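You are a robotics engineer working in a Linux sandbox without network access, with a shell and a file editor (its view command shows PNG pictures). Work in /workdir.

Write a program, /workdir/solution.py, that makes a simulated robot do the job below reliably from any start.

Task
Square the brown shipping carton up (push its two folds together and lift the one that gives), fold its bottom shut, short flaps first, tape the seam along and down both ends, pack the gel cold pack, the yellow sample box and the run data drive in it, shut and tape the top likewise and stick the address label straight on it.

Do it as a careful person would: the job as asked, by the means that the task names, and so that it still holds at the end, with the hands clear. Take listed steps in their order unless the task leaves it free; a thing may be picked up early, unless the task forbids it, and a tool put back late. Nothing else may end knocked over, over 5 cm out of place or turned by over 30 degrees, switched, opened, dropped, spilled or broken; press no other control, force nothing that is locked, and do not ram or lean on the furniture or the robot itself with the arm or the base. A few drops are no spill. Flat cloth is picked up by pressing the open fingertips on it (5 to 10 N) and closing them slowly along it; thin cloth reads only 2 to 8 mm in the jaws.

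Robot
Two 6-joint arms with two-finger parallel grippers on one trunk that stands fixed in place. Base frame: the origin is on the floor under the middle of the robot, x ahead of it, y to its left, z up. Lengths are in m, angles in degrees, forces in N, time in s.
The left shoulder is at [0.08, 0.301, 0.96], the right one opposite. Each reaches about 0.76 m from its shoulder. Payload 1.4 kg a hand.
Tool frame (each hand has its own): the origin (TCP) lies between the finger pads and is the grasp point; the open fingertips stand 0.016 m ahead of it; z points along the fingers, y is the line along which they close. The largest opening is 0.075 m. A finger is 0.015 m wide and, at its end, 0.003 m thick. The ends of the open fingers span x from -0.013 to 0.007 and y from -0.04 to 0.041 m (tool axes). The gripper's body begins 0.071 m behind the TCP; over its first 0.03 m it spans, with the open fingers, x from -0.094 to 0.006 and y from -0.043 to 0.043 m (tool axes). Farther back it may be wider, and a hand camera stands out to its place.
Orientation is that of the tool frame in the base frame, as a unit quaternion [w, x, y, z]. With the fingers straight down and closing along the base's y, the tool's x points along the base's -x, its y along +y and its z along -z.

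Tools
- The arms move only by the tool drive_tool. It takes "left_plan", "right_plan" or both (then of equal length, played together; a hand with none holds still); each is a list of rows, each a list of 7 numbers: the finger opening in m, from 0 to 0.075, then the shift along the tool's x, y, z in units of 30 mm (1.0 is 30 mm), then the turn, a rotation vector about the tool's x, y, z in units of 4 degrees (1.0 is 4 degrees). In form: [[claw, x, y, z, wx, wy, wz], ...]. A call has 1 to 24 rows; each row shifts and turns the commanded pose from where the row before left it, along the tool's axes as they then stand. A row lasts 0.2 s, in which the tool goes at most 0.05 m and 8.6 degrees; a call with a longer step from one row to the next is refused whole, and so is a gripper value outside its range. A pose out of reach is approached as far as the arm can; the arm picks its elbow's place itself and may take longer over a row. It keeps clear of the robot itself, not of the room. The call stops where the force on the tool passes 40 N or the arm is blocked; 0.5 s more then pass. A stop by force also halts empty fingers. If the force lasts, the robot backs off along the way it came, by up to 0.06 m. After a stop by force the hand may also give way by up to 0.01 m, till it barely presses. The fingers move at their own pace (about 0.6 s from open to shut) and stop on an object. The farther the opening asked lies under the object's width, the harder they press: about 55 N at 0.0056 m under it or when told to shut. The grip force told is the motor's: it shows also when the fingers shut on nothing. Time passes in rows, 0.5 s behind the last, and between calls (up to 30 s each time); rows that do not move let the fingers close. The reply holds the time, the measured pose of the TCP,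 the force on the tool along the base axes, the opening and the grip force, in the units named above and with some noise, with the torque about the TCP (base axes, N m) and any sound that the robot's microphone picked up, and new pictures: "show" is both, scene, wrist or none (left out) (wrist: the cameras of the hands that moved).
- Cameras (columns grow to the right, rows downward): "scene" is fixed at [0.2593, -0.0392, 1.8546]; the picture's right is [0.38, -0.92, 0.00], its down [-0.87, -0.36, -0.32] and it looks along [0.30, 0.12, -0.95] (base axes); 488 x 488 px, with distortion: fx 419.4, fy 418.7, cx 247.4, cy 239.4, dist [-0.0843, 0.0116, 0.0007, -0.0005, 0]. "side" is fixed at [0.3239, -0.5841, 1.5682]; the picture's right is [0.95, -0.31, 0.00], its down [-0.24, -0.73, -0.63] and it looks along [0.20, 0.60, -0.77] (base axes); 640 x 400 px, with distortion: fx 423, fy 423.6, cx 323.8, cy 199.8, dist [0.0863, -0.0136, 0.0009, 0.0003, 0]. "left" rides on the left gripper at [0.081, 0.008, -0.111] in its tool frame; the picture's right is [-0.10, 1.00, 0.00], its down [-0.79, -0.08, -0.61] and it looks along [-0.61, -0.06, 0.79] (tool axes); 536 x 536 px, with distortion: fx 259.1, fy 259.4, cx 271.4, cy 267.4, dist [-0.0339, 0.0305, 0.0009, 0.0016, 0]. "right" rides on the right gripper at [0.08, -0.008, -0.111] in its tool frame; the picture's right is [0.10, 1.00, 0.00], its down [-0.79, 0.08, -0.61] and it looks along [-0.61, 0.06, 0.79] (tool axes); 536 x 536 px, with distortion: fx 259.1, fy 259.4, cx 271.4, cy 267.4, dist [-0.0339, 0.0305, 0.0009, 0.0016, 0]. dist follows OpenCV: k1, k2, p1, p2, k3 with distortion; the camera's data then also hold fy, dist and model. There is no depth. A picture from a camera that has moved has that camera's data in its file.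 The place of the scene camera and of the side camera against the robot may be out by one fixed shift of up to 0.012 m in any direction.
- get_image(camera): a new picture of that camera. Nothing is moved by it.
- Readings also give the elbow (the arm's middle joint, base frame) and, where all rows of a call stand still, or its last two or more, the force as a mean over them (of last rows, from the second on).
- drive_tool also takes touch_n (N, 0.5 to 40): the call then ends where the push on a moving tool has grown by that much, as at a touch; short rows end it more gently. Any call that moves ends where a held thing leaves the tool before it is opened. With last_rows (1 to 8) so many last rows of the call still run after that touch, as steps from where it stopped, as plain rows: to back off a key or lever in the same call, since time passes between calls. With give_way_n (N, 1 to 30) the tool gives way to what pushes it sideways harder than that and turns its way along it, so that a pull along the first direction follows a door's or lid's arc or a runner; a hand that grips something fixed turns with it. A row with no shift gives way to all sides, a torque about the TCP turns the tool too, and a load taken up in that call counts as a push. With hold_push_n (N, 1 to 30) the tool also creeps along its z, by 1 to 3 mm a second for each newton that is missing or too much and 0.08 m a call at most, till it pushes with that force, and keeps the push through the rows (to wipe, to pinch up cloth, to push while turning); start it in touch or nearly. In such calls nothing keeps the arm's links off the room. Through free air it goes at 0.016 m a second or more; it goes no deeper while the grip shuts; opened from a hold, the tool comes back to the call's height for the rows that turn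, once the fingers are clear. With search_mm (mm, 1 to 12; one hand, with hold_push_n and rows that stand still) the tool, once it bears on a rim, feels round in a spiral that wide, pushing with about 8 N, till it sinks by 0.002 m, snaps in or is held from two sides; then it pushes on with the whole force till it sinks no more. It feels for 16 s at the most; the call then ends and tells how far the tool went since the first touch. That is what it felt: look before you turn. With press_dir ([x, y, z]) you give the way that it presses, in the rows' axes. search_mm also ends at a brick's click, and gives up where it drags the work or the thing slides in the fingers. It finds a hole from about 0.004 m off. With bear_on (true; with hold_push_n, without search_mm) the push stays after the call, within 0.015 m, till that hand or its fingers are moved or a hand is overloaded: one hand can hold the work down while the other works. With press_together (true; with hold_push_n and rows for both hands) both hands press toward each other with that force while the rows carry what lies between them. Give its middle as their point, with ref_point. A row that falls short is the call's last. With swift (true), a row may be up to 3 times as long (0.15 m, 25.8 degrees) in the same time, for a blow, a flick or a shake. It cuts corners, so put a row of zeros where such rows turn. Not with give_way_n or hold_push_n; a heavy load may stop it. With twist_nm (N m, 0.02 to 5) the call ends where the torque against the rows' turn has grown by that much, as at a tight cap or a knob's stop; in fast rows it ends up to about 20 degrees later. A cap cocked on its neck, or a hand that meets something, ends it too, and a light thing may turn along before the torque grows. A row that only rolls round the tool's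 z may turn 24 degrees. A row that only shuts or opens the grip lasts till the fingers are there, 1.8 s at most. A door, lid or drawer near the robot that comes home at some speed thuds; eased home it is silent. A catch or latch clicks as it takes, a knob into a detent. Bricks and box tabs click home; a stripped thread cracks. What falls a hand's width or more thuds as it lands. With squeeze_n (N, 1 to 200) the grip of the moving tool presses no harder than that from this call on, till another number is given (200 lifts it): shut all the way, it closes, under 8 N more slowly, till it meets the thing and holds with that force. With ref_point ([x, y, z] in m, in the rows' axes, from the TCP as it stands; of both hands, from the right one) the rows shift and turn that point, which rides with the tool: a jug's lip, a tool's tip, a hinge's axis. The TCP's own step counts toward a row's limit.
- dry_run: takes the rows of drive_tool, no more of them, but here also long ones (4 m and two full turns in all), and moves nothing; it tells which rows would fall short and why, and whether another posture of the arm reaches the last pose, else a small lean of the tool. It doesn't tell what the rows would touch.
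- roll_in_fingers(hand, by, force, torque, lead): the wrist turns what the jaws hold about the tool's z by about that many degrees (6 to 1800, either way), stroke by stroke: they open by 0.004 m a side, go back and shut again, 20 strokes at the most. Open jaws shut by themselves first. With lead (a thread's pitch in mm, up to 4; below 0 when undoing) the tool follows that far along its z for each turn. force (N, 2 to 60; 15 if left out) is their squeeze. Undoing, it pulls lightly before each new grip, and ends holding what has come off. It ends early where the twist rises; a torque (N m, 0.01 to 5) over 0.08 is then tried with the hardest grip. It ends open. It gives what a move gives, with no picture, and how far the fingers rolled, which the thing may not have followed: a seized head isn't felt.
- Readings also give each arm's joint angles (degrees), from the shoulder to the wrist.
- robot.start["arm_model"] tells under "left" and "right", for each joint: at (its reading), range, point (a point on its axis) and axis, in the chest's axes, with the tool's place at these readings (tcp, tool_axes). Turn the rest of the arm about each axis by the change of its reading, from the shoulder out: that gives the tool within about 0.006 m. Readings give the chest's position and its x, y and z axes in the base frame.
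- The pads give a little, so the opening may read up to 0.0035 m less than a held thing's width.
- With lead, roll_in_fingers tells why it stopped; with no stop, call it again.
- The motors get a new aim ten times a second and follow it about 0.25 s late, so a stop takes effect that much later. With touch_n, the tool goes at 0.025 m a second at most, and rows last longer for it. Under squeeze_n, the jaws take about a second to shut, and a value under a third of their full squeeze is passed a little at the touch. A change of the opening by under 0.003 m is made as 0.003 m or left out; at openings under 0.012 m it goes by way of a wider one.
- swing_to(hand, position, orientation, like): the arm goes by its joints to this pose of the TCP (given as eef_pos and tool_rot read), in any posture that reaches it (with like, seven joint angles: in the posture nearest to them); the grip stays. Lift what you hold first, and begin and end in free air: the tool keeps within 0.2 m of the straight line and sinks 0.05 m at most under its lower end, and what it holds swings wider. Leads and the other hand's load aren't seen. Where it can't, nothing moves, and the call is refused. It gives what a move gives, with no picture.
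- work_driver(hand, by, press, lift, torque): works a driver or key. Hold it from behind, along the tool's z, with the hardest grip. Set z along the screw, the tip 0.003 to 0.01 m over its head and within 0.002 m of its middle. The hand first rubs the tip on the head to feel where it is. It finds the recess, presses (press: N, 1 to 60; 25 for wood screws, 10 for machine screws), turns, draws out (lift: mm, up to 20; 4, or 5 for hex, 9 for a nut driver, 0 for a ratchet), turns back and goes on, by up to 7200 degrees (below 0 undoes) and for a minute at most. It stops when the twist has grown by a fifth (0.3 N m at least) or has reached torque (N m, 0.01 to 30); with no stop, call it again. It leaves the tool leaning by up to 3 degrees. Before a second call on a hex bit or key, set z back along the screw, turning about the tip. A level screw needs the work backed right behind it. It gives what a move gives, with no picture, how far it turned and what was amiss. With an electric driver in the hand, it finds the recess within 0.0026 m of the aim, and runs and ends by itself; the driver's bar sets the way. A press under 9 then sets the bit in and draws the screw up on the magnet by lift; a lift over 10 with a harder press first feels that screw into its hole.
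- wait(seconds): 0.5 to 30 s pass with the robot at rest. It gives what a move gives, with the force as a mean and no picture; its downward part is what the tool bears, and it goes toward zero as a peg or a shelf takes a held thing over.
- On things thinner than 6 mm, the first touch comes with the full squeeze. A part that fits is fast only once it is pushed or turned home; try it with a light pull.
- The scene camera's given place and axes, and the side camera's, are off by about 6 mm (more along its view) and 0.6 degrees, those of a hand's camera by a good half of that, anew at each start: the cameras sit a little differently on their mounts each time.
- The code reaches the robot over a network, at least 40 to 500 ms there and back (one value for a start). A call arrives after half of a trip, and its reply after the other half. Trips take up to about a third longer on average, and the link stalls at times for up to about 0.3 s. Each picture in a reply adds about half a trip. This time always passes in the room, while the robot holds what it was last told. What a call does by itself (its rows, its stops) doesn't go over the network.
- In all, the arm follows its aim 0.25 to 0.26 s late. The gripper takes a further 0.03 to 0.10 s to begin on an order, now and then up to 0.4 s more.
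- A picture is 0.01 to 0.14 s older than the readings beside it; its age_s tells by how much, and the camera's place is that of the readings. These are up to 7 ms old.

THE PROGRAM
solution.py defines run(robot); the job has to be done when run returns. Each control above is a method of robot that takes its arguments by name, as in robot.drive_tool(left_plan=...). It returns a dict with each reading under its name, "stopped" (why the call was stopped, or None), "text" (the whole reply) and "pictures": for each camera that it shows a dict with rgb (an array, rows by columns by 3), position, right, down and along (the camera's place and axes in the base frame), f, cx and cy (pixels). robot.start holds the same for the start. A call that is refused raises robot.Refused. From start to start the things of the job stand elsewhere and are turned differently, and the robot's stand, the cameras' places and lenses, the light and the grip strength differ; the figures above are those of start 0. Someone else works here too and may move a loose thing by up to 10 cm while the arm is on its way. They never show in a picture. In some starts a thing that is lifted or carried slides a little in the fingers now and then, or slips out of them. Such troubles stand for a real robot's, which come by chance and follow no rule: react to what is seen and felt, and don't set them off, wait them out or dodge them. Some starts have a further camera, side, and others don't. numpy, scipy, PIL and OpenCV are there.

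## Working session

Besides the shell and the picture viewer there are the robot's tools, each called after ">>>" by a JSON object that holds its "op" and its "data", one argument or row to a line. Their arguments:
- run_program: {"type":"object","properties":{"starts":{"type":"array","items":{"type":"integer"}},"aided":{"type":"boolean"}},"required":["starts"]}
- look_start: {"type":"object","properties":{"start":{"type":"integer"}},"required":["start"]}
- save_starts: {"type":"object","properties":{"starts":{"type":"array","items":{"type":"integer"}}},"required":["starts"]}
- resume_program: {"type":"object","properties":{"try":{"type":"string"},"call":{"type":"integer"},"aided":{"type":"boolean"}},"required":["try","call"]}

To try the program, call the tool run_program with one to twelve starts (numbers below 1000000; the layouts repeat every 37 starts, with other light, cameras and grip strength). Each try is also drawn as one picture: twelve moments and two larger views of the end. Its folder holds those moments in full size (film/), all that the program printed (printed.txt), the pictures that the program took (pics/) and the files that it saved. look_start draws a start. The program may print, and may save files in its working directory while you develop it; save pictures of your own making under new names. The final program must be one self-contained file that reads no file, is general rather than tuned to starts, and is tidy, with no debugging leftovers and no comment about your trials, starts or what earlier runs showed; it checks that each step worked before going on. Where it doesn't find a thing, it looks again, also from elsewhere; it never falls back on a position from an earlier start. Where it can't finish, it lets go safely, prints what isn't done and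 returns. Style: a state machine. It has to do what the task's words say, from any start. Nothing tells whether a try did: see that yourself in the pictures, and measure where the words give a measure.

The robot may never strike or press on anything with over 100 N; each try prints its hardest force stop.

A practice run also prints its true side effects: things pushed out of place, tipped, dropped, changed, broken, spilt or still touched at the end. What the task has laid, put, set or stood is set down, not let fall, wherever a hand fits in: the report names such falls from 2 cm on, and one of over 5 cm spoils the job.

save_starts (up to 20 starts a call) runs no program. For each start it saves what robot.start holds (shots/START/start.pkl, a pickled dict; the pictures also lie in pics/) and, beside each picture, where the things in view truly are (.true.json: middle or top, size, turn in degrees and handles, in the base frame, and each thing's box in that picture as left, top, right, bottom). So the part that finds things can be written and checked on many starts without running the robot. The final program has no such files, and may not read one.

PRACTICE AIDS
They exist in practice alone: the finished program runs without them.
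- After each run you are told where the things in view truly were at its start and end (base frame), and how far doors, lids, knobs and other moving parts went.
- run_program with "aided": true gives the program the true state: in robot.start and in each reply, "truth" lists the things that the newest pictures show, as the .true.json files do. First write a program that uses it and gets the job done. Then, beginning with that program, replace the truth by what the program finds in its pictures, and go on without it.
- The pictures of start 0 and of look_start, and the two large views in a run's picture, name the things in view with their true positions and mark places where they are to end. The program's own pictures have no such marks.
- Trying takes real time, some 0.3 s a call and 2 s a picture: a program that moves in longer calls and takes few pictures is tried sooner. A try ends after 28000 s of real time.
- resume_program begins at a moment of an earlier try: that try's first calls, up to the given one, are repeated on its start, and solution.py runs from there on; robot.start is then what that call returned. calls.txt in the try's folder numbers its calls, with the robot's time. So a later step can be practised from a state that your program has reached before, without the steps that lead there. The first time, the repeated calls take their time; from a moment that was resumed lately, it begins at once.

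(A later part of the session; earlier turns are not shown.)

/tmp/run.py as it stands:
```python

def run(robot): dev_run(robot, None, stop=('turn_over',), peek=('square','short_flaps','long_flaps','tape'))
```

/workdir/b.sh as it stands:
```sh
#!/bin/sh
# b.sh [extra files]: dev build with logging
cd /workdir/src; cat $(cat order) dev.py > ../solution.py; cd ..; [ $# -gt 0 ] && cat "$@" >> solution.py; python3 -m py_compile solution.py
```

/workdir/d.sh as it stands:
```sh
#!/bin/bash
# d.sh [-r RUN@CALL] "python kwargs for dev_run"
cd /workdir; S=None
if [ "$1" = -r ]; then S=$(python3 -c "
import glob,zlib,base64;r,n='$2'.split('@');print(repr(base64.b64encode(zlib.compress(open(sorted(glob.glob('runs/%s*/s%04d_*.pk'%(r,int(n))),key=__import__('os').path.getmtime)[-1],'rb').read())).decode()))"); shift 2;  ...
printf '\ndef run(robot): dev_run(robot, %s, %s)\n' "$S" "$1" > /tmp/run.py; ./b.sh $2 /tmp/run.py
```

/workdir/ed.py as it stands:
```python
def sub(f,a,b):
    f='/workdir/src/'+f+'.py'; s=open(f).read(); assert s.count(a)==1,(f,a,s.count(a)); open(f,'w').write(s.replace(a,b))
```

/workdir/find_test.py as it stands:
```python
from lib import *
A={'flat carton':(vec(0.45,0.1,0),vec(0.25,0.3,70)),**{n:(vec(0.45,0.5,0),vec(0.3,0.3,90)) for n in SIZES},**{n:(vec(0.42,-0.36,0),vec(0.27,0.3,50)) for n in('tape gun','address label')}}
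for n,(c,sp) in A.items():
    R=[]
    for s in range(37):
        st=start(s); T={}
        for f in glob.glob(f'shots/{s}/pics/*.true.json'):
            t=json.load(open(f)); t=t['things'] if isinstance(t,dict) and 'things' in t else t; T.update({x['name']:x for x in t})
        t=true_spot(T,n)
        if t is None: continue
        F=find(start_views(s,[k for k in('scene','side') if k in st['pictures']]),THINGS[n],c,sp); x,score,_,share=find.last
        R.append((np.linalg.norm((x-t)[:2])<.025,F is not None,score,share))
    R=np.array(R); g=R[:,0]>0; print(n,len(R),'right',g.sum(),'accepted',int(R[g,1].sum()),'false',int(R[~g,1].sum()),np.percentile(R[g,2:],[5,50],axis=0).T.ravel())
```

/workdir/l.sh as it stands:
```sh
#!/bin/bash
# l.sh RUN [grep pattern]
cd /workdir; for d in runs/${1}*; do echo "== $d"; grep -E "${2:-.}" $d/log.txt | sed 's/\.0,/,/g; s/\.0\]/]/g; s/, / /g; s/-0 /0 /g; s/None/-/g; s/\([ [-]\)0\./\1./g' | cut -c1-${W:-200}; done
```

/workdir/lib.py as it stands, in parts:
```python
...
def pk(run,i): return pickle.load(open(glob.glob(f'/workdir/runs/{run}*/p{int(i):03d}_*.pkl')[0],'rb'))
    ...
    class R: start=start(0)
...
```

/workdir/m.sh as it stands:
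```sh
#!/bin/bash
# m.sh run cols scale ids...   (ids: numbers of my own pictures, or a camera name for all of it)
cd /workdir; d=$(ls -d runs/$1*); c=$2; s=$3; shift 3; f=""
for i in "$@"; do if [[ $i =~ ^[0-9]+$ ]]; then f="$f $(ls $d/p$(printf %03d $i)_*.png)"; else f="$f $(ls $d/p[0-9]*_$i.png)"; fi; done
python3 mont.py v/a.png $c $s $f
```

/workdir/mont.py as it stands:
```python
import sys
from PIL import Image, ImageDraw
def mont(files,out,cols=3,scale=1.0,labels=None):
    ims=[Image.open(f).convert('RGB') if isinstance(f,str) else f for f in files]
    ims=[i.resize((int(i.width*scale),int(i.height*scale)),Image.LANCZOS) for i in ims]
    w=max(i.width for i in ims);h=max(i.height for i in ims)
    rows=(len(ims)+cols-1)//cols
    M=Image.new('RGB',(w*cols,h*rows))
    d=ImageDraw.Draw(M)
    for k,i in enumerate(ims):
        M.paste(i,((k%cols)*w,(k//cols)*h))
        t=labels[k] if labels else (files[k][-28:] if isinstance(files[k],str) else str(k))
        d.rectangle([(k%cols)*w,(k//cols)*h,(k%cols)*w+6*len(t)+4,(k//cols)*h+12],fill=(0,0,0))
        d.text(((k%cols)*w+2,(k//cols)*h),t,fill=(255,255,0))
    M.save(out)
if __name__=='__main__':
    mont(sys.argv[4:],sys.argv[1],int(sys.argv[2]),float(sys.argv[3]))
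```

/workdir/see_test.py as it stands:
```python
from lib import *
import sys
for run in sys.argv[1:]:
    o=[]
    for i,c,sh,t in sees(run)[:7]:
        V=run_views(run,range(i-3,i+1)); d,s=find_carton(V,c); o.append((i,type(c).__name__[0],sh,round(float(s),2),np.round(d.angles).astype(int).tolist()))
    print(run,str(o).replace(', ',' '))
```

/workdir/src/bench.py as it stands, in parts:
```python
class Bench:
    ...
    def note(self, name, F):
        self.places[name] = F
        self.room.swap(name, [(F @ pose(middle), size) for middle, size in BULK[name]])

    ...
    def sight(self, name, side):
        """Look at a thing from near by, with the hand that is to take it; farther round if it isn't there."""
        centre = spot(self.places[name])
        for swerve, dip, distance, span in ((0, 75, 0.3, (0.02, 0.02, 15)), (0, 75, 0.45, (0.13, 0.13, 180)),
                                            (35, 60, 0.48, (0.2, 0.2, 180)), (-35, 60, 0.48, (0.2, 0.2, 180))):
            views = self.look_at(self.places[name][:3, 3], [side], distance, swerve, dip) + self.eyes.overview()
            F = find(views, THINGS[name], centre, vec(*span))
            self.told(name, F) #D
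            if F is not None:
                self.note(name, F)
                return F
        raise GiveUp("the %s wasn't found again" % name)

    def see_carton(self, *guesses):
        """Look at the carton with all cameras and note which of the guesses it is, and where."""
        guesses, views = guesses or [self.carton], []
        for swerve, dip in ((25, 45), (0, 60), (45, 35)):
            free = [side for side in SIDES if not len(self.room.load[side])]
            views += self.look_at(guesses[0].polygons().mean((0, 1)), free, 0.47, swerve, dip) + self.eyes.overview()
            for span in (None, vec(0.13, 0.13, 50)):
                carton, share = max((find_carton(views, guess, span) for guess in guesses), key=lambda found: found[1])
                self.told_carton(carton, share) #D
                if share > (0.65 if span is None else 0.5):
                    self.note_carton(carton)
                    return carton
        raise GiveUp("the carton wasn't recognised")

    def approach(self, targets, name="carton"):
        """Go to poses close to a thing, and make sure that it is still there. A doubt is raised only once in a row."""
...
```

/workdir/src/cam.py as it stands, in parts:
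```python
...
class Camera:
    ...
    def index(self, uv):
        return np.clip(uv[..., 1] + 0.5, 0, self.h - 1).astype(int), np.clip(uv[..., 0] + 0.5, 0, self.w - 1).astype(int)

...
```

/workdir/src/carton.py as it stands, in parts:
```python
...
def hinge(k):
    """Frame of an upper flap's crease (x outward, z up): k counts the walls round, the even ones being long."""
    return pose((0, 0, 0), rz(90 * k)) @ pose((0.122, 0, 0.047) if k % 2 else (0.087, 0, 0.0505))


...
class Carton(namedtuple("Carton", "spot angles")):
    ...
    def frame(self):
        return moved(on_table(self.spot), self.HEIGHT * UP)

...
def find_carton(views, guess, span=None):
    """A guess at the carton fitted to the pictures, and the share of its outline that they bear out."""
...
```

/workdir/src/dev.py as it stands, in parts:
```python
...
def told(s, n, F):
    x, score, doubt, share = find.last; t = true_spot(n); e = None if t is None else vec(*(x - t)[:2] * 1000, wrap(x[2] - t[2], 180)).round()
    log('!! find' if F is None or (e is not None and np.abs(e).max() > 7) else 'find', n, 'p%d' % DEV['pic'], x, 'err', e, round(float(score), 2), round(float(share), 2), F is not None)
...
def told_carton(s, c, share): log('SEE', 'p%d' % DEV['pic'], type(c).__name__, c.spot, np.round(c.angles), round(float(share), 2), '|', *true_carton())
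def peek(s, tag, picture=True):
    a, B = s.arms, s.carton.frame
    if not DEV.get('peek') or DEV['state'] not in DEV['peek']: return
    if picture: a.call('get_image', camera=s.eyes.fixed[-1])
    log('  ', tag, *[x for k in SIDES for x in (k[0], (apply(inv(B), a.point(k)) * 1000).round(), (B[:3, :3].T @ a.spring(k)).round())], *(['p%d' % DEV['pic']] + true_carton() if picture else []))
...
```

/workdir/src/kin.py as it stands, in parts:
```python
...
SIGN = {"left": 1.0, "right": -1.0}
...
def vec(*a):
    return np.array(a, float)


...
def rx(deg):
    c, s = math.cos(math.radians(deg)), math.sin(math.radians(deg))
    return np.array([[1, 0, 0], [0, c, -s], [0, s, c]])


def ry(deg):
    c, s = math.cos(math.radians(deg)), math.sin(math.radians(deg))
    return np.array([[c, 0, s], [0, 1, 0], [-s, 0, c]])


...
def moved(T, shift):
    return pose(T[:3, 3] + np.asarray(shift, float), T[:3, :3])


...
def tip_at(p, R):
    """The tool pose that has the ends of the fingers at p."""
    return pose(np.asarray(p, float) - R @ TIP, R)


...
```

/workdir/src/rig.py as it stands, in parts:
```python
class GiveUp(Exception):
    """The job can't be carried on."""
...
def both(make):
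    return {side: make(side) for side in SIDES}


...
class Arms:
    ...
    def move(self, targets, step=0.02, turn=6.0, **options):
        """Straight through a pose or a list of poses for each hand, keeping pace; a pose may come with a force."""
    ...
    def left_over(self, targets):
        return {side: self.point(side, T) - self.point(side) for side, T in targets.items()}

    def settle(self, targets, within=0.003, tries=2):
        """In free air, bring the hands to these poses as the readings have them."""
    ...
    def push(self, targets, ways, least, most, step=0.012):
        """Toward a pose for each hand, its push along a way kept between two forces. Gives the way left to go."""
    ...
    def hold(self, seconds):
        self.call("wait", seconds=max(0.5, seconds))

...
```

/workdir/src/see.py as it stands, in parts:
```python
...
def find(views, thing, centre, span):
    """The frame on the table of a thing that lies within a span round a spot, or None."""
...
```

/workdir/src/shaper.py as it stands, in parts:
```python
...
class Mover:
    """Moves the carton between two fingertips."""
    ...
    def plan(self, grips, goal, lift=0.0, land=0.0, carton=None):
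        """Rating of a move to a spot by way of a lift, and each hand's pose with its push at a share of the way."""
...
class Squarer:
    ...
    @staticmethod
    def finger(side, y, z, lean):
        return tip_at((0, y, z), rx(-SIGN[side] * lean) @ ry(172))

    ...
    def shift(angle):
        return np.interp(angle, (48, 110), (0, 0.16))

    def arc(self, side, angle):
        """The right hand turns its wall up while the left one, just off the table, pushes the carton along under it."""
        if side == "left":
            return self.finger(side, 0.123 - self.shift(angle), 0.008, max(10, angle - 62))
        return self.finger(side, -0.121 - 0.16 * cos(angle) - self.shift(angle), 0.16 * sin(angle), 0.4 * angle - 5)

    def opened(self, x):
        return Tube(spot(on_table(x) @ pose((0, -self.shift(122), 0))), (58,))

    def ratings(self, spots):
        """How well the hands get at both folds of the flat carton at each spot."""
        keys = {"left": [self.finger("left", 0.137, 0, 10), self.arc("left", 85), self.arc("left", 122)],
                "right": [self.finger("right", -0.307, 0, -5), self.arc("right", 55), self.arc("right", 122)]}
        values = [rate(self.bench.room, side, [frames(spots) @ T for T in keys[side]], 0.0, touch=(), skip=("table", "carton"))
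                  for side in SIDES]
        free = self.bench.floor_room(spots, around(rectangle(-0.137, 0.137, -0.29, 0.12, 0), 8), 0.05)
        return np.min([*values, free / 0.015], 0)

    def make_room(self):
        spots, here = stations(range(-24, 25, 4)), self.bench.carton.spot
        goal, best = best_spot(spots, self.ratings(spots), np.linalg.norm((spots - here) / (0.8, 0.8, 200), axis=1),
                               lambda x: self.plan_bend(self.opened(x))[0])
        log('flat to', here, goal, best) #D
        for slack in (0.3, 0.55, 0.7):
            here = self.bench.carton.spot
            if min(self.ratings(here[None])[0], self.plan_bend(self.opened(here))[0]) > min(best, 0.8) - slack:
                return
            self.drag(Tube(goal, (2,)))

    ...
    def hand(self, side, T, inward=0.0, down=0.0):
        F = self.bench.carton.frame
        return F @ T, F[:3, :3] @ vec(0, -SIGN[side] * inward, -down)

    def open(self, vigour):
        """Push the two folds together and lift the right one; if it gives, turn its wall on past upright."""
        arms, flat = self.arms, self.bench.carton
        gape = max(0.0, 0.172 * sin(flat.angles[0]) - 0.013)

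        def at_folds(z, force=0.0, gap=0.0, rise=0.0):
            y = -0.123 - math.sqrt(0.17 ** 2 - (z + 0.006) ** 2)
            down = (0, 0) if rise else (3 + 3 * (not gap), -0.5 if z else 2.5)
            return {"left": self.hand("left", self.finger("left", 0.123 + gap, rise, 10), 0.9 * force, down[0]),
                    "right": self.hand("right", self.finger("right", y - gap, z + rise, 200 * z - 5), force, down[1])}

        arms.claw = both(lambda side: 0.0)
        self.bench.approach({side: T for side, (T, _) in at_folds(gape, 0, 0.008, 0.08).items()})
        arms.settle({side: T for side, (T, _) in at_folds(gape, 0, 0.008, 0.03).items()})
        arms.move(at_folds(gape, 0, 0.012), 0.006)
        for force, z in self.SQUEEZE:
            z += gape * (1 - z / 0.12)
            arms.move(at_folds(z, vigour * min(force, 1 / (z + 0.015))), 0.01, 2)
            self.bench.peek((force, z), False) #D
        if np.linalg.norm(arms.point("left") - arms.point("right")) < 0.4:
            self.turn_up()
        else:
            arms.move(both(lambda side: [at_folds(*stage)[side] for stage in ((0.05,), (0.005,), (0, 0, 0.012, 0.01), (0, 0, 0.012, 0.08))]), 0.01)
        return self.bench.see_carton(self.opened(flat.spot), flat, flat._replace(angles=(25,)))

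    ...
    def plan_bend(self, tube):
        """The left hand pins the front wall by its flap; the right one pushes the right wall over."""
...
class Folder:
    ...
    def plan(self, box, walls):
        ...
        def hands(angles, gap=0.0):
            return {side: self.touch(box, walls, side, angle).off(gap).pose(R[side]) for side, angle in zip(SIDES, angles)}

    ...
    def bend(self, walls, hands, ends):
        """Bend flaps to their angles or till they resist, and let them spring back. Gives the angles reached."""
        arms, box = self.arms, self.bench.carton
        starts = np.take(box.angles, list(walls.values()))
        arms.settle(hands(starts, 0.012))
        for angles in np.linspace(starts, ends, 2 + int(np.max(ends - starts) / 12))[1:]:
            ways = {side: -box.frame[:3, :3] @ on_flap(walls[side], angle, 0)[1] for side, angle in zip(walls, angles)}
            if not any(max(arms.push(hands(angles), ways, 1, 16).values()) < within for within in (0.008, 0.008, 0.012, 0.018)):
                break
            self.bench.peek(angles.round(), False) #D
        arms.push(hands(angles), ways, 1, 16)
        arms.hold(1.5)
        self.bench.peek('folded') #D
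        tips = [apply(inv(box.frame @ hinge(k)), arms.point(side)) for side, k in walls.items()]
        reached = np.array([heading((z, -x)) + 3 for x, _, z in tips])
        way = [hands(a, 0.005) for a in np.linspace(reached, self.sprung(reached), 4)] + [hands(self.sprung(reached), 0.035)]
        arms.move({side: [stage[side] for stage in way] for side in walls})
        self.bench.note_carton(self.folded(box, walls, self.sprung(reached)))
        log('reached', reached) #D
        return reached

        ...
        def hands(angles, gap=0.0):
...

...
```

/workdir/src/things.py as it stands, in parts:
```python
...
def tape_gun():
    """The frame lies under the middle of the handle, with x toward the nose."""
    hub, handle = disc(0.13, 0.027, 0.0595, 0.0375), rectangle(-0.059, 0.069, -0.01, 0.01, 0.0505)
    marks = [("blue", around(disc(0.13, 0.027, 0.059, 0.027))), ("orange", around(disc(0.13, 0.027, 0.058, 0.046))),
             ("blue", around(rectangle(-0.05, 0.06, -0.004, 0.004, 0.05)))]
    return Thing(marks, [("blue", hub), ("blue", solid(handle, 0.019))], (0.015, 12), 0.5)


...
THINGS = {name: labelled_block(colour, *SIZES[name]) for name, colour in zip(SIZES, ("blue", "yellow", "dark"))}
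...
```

View /workdir/v/a.png

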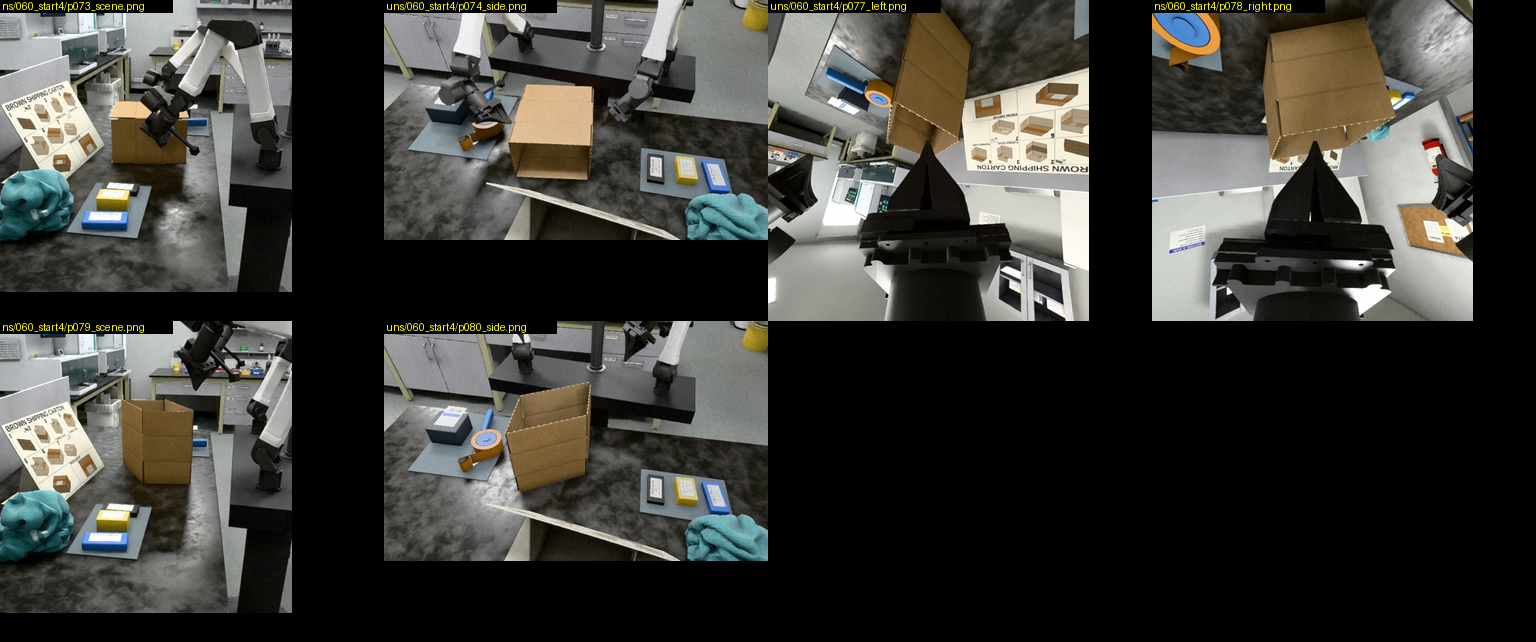

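```bash
cd /workdir
./p <<'EOF'
from ed import sub
sub('shaper','''    def finger(side, y, z, lean):
        return tip_at((0, y, z), rx(-SIGN[side] * lean) @ ry(172))''','''    def finger(side, y, z, lean):
        return tip_at((0, y, z), rx(-SIGN[side] * lean) @ ry(172 - 100 * z))''')
sub('shaper','self.shift(angle), 0.008, max','self.shift(angle), 0.013, max')
sub('shaper','''self.arc("right", 55), self''','''self.arc("right", 80), self''')
s=open('src/shaper.py').read()
a=s.index('        arms.settle(hands(starts, 0.012))'); b=s.index('        way = [hands(a, 0.005)')
s=s[:a]+'''        arms.settle(hands(starts, 0.012))
        spans, reached, slid = np.maximum(ends - starts, 1), starts, dict.fromkeys(walls, 0.0)
        for _ in range(4 + int(spans.max() / 7)):
            angles = starts + spans * min(1, np.min((reached + 14 - starts) / spans))
            flaps = {side: box.frame[:3, :3] @ hinge(walls[side])[:3, :3] @ ry(8 - angle) for side, angle in zip(walls, angles)}
            arms.push({side: moved(T, slid[side] * flaps[side][:, 2]) for side, T in hands(angles).items()},
                      {side: -R[:, 0] for side, R in flaps.items()}, 1, 16)
            misses = {side: v @ flaps[side] for side, v in arms.left_over(hands(angles)).items()}
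            slid = {side: np.clip(slid[side] + 0.6 * v[2], -0.015, 0.025) for side, v in misses.items()}
            reached = angles + np.degrees([v[0] / 0.055 for v in misses.values()])
            self.bench.peek(reached.round(), False) #D
            if (reached > ends - 3).all():
                break
        arms.hold(1.5)
        self.bench.peek('folded') #D
'''+s[b:]
open('src/shaper.py','w').write(s)
sub('bench','''            F = find(views, THINGS[name], centre, vec(*span))
            self.told(name, F) #D
            if F is not None:
                self.note(name, F)
                return F
''','''            for some in (views, views[:1]):
                F = find(some, THINGS[name], centre, vec(*span))
                self.told(name, F) #D
                if F is not None:
                    self.note(name, F)
                    return F
''')
sub('bench','''                self.told_carton(carton, share) #D
''','''                carton, share = find_carton(views, carton)
                self.told_carton(carton, share) #D
''')
sub('things','(0.015, 12), 0.5)','(0.015, 12), 0.42)')
sub('shaper','flat, flat._replace(angles=(25,)))','flat, flat._replace(angles=(30,)))')
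sub('shaper','''            if min(self.ratings(here[None])[0], self.plan_bend(self.opened(here))[0]) > min(best, 0.8) - slack:
                return''','''            value = min(self.ratings(here[None])[0], self.plan_bend(self.opened(here))[0])
            if value > min(best, 0.8) - slack or (np.abs(here - goal) < (0.008, 0.008, 3)).all():
                return''')
EOF
cat > /tmp/t1.py <<'EOF'
def convey(self, grips, goal, push, lift=0.0, land=0.0):
    arms, (value, hand) = self.arms, self.plan(grips, goal, lift, land); pk = self.bench.peek
    arms.claw = both(lambda side: 0.0)
    self.bench.approach(both(lambda side: hand(side, 0, 0, gap=0.03)[0]))
    arms.settle(both(lambda side: hand(side, 0, 0, gap=0.014)[0])); pk('gap', False)
    arms.move(both(lambda side: [hand(side, 0, 0), hand(side, 0, 0, push)]), 0.008); pk('press')
    for h in (0.01, 0.03, 0.05, 0.07, 0.09, 0.12):
        arms.move(both(lambda side: hand(side, 0, h, push)), 0.009, 3); pk(h)
    raise GiveUp('x')
Mover.convey = convey
EOF
./d.sh -r 060_start4@138 "peek=('stand_up',)" /tmp/t1.py
```

```text
(no output)
```

>>> {"op": "resume_program", "data": {
  "try": "060_start4",
  "call": 138,
  "aided": true
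}}

```text
start 4: the program ran to its end; ended at 294 s after 22 calls; force stops 1, the hardest at 40 N; side effects: parcel left bottom is still touched; parcel right bottom is still touched; picture: runs/061_start4/film.png
truly, at the start (base frame, m): brown shipping carton middle [0.413, 0.067, 0.742], turned -55.0 degrees; gel cold pack middle [0.467, 0.517, 0.757], turned -168.0 degrees; brown shipping carton inside top [0.376, 0.041, 0.828], turned -55.0 degrees; yellow sample box middle [0.476, 0.425, 0.765], turned -171.0 degrees; run data drive middle [0.485, 0.333, 0.754], turned -175.0 degrees; address label middle [0.399, -0.475, 0.821], turned -84.0 degrees; brown shipping carton front bottom flap middle [0.336, 0.013, 0.742], turned to 0.0 degrees (shut 90.0, open 0.0); brown shipping carton left bottom flap middle [0.319, 0.044, 0.749], turned to 0.0 degrees (shut 90.0, open 0.0); brown shipping carton back bottom flap middle [0.434, -0.126, 0.752], turned to 0.0 degrees (shut 90.0, open 0.0); outgoing goods board middle [0.476, 0.425, 0.742], turned -174.0 degrees; brown shipping carton left top flap middle [0.466, 0.148, 0.749], turned to 0.0 degrees (shut 90.0, open 0.0); brown shipping carton left wall middle [0.392, 0.096, 0.749], turned to 2.0 degrees (shut 90.0, open 0.0); brown shipping carton front top flap middle [0.489, 0.121, 0.742], turned to 0.0 degrees (shut 90.0, open 0.0); brown shipping carton back wall middle [0.511, -0.072, 0.752], turned to 178.0 degrees (shut 90.0, open 0.0); blue tape gun middle [0.427, -0.317, 0.774], turned 16.0 degrees; brown shipping carton back top flap middle [0.587, -0.018, 0.752], turned to 0.0 degrees (shut 90.0, open 0.0)
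truly, at the end (base frame, m): brown shipping carton middle [0.355, -0.039, 0.918], turned -76.0 degrees; gel cold pack middle [0.467, 0.517, 0.757], turned -168.0 degrees; yellow sample box middle [0.476, 0.425, 0.765], turned -171.0 degrees; run data drive middle [0.485, 0.333, 0.754], turned -175.0 degrees; address label middle [0.399, -0.475, 0.821], turned -84.0 degrees; brown shipping carton left wall middle [0.412, 0.093, 0.913], turned to 85.7 degrees (shut 90.0, open 0.0); brown shipping carton right wall middle [0.469, -0.144, 0.913], turned to 85.7 degrees (shut 90.0, open 0.0); brown shipping carton right bottom flap middle [0.473, -0.143, 1.003], turned to -0.0 degrees (shut 90.0, open 0.0); brown shipping carton left bottom flap middle [0.416, 0.094, 1.003], turned to 0.1 degrees (shut 90.0, open 0.0); brown shipping carton left top flap middle [0.408, 0.092, 0.823], turned to 0.1 degrees (shut 90.0, open 0.0); brown shipping carton right top flap middle [0.464, -0.145, 0.823], turned to 0.0 degrees (shut 90.0, open 0.0); brown shipping carton front bottom flap middle [0.359, -0.038, 1.011], turned to -0.0 degrees (shut 90.0, open 0.0); brown shipping carton back wall middle [0.526, -0.011, 0.909], turned to 94.3 degrees (shut 90.0, open 0.0); brown shipping carton back bottom flap middle [0.53, -0.01, 1.003], turned to 0.1 degrees (shut 90.0, open 0.0); brown shipping carton front top flap middle [0.35, -0.04, 0.824], turned to 0.4 degrees (shut 90.0, open 0.0); brown shipping carton back top flap middle [0.521, -0.012, 0.815], turned to 0.1 degrees (shut 90.0, open 0.0)
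truly, parts that move: brown shipping carton front bottom flap turns from 90 (shut) to 0 (open) degrees: 0 at the start, 0 to 0.4 on the way, -0 at the end; brown shipping carton left bottom flap turns from 90 (shut) to 0 (open) degrees: 0 at the start, 0 to 0.1 on the way, 0.1 at the end; brown shipping carton back bottom flap turns from 90 (shut) to 0 (open) degrees: 0 at the start, -0.1 to 0.1 on the way, 0.1 at the end; brown shipping carton left top flap turns from 90 (shut) to 0 (open) degrees: 0 at the start, 0 to 0.1 on the way, 0.1 at the end; brown shipping carton left wall turns from 90 (shut) to 0 (open) degrees: 2 at the start, 2 to 135 on the way, 85.7 at the end; brown shipping carton front top flap turns from 90 (shut) to 0 (open) degrees: 0 at the start, 0 to 0.4 on the way, 0.4 at the end; brown shipping carton back wall turns from 90 (shut) to 0 (open) degrees: 178 at the start, 45 to 178 on the way, 94.3 at the end; brown shipping carton back top flap turns from 90 (shut) to 0 (open) degrees: 0 at the start, 0 to 0.1 on the way, 0.1 at the end
```

```bash
cd /workdir; W=170 ./l.sh 061 "^   [a-z.]|rating"
```

```text
== runs/061_start4
   gap l [-35 146 81] [1 -1 -1] r [-24 -139 89] [-1 0 0]
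   press l [-35 127 85] [0 -5 -0] r [-27 -121 89] [0 5 -0] p77 front [.476 -.019 12] wall 91
```

```bash
cd /workdir && W=170 ./l.sh 061 "^   0"; ./m.sh 061 6 0.45 78 79 80 81 82 83
```

```text
== runs/061_start4
   .01 l [-36 127 94] [0 -5 1] r [-27 -121 98] [0 5 1] p78 front [.47 -.018 12] wall 90
   .03 l [-36 127 114] [0 -4 1] r [-26 -121 119] [0 5 1] p79 in [.433 -.03 .829 13] tilt 10 wall 88
   .05 l [-36 127 134] [-1 -4 1] r [-27 -121 138] [0 5 1] p80 in [.433 -.03 .829 13] tilt 19 wall 88
   .07 l [-36 127 154] [0 -4 1] r [-27 -121 158] [0 5 1] p81 in [.433 -.03 .829 13] tilt 28 wall 88
   .09 l [-35 127 173] [-1 -4 1] r [-26 -121 178] [0 5 1] p82 in [.433 -.03 .829 13] tilt 40 wall 88
   .12 l [-36 127 203] [0 -4 1] r [-27 -121 208] [1 5 1] p83 in [.433 -.03 .829 13] tilt 63 wall 86
```

View /workdir/v/a.png

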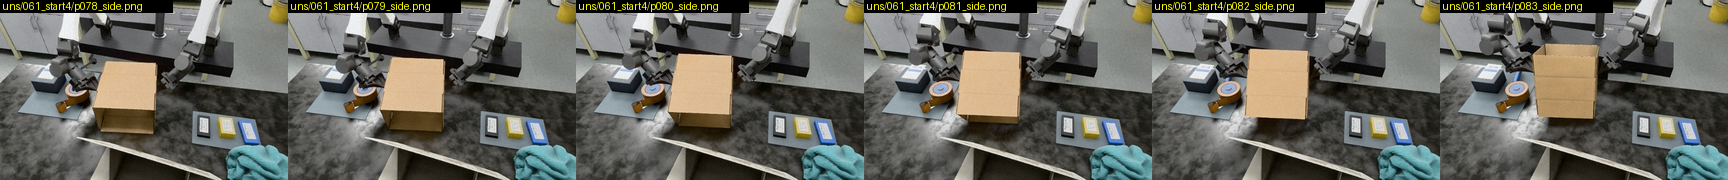

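```bash
cd /workdir && cat > /tmp/t1.py <<'EOF'
def convey(self, grips, goal, push, lift=0.0, land=0.0):
    arms, (value, hand) = self.arms, self.plan(grips, goal, lift, land); pk = self.bench.peek
    arms.claw = both(lambda side: 0.0)
    self.bench.approach(both(lambda side: hand(side, 0, 0, gap=0.03)[0]))
    arms.settle(both(lambda side: hand(side, 0, 0, gap=0.014)[0])); pk('gap', False)
    arms.move(both(lambda side: [hand(side, 0, 0), hand(side, 0, 0, push)]), 0.008); pk('press', False)
    arms.move(both(lambda side: [hand(side, share, lift, push) for share in np.linspace(0, 1, 6)]), 0.009, 3); pk('up')
    for i in range(3): arms.hold(0.5); pk('hold')
    for h in (0.1, 0.09, 0.08, land - 0.004): arms.move(both(lambda side: hand(side, 1, h, push)), 0.008); pk('down')
    arms.move(both(lambda side: hand(side, 1, land)), 0.008); pk('slack')
    arms.move(both(lambda side: hand(side, 1, land, gap=0.03)), 0.008); pk('off')
    raise GiveUp('x')
Mover.convey = convey
EOF
./d.sh -r 060_start4@138 "peek=('stand_up',)" /tmp/t1.py
```

```text
(no output)
```

>>> {"op": "resume_program", "data": {
  "try": "060_start4",
  "call": 138,
  "aided": true
}}

```text
start 4: the program ran to its end; ended at 305 s after 29 calls; force stops 0; side effects: none; picture: runs/062_start4/film.png
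truly, at the start (base frame, m): brown shipping carton middle [0.413, 0.067, 0.742], turned -55.0 degrees; gel cold pack middle [0.467, 0.517, 0.757], turned -168.0 degrees; brown shipping carton inside top [0.376, 0.041, 0.828], turned -55.0 degrees; yellow sample box middle [0.476, 0.425, 0.765], turned -171.0 degrees; run data drive middle [0.485, 0.333, 0.754], turned -175.0 degrees; address label middle [0.399, -0.475, 0.821], turned -84.0 degrees; brown shipping carton front bottom flap middle [0.336, 0.013, 0.742], turned to 0.0 degrees (shut 90.0, open 0.0); brown shipping carton left bottom flap middle [0.319, 0.044, 0.749], turned to 0.0 degrees (shut 90.0, open 0.0); brown shipping carton back bottom flap middle [0.434, -0.126, 0.752], turned to 0.0 degrees (shut 90.0, open 0.0); outgoing goods board middle [0.476, 0.425, 0.742], turned -174.0 degrees; brown shipping carton left top flap middle [0.466, 0.148, 0.749], turned to 0.0 degrees (shut 90.0, open 0.0); brown shipping carton left wall middle [0.392, 0.096, 0.749], turned to 2.0 degrees (shut 90.0, open 0.0); brown shipping carton front top flap middle [0.489, 0.121, 0.742], turned to 0.0 degrees (shut 90.0, open 0.0); brown shipping carton back wall middle [0.511, -0.072, 0.752], turned to 178.0 degrees (shut 90.0, open 0.0); blue tape gun middle [0.427, -0.317, 0.774], turned 16.0 degrees; brown shipping carton back top flap middle [0.587, -0.018, 0.752], turned to 0.0 degrees (shut 90.0, open 0.0)
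truly, at the end (base frame, m): brown shipping carton middle [0.409, -0.04, 0.876], turned -50.0 degrees; gel cold pack middle [0.467, 0.517, 0.757], turned -168.0 degrees; yellow sample box middle [0.476, 0.425, 0.765], turned -171.0 degrees; run data drive middle [0.485, 0.333, 0.754], turned -175.0 degrees; address label middle [0.399, -0.475, 0.821], turned -84.0 degrees; brown shipping carton left wall middle [0.416, 0.075, 0.876], turned to 63.3 degrees (shut 90.0, open 0.0); brown shipping carton left bottom flap middle [0.416, 0.074, 0.966], turned to 0.1 degrees (shut 90.0, open 0.0); brown shipping carton right wall middle [0.571, -0.113, 0.876], turned to 63.3 degrees (shut 90.0, open 0.0); brown shipping carton right bottom flap middle [0.571, -0.113, 0.966], turned to -0.0 degrees (shut 90.0, open 0.0); brown shipping carton left top flap middle [0.416, 0.074, 0.787], turned to 0.1 degrees (shut 90.0, open 0.0); brown shipping carton right top flap middle [0.571, -0.113, 0.787], turned to 0.0 degrees (shut 90.0, open 0.0); brown shipping carton front bottom flap middle [0.409, -0.04, 0.97], turned to 0.0 degrees (shut 90.0, open 0.0); blue tape gun middle [0.427, -0.317, 0.774], turned 16.0 degrees; brown shipping carton back wall middle [0.577, 0.002, 0.876], turned to 116.7 degrees (shut 90.0, open 0.0); brown shipping carton back bottom flap middle [0.577, 0.002, 0.97], turned to 0.1 degrees (shut 90.0, open 0.0); brown shipping carton front top flap middle [0.41, -0.04, 0.783], turned to 0.5 degrees (shut 90.0, open 0.0)
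truly, parts that move: brown shipping carton front bottom flap turns from 90 (shut) to 0 (open) degrees: 0 at the start, 0 to 0 on the way, 0 at the end; brown shipping carton left bottom flap turns from 90 (shut) to 0 (open) degrees: 0 at the start, 0 to 0.1 on the way, 0.1 at the end; brown shipping carton back bottom flap turns from 90 (shut) to 0 (open) degrees: 0 at the start, 0 to 0.1 on the way, 0.1 at the end; brown shipping carton left top flap turns from 90 (shut) to 0 (open) degrees: 0 at the start, 0 to 0.1 on the way, 0.1 at the end; brown shipping carton left wall turns from 90 (shut) to 0 (open) degrees: 2 at the start, 2 to 91.4 on the way, 63.3 at the end; brown shipping carton front top flap turns from 90 (shut) to 0 (open) degrees: 0 at the start, 0 to 0.5 on the way, 0.5 at the end; brown shipping carton back wall turns from 90 (shut) to 0 (open) degrees: 178 at the start, 88.6 to 178 on the way, 116.7 at the end; brown shipping carton back top flap turns from 90 (shut) to 0 (open) degrees: 0 at the start, 0 to 0.1 on the way, 0.1 at the end
```

```bash
cd /workdir; W=170 ./l.sh 062 "^   [a-z.]"
```

```text
== runs/062_start4
   gap l [-35 146 81] [0 -1 -1] r [-25 -140 88] [-1 0 -0]
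   press l [-35 127 85] [0 -5 -0] r [-28 -121 89] [0 5 -0]
   up l [-35 124 206] [0 -5 -0] r [-19 -123 211] [-1 5 1] p77 in [.445 -.021 .961 15] tilt 91 wall 86
   hold l [-35 124 206] [0 -5 -0] r [-19 -122 211] [-1 5 1] p78 in [.442 -.018 .958 16] tilt 89 wall 83
   hold l [-35 124 206] [0 -5 -0] r [-19 -122 211] [-1 5 1] p79 in [.442 -.018 .958 16] tilt 83 wall 83
   hold l [-35 124 206] [0 -5 -0] r [-19 -122 211] [-1 5 1] p80 in [.442 -.018 .958 16] tilt 84 wall 83
   down l [-35 123 187] [0 -5 0] r [-17 -123 192] [-1 5 1] p81 in [.442 -.018 .958 16] tilt 84 wall 81
   down l [-35 124 176] [0 -5 0] r [-18 -123 183] [-1 5 1] p82 in [.442 -.018 .958 16] tilt 84 wall 81
   down l [-33 115 174] [-1 -2 1] r [-23 -111 178] [-1 2 0] p83 in [.473 .017 .921 38] tilt 90 wall 63
   down l [-32 109 175] [-1 -1 0] r [-26 -106 173] [-1 1 0] p84 in [.475 .016 .921 40] tilt 90 wall 63
   slack l [-35 127 160] [0 0 -0] r [-13 -127 173] [0 1 -1] p85 in [.476 .016 .921 40] tilt 90 wall 63
   off l [-37 158 161] [0 -1 -1] r [-14 -158 170] [0 1 -0] p86 in [.476 .016 .921 40] tilt 90 wall 63
```

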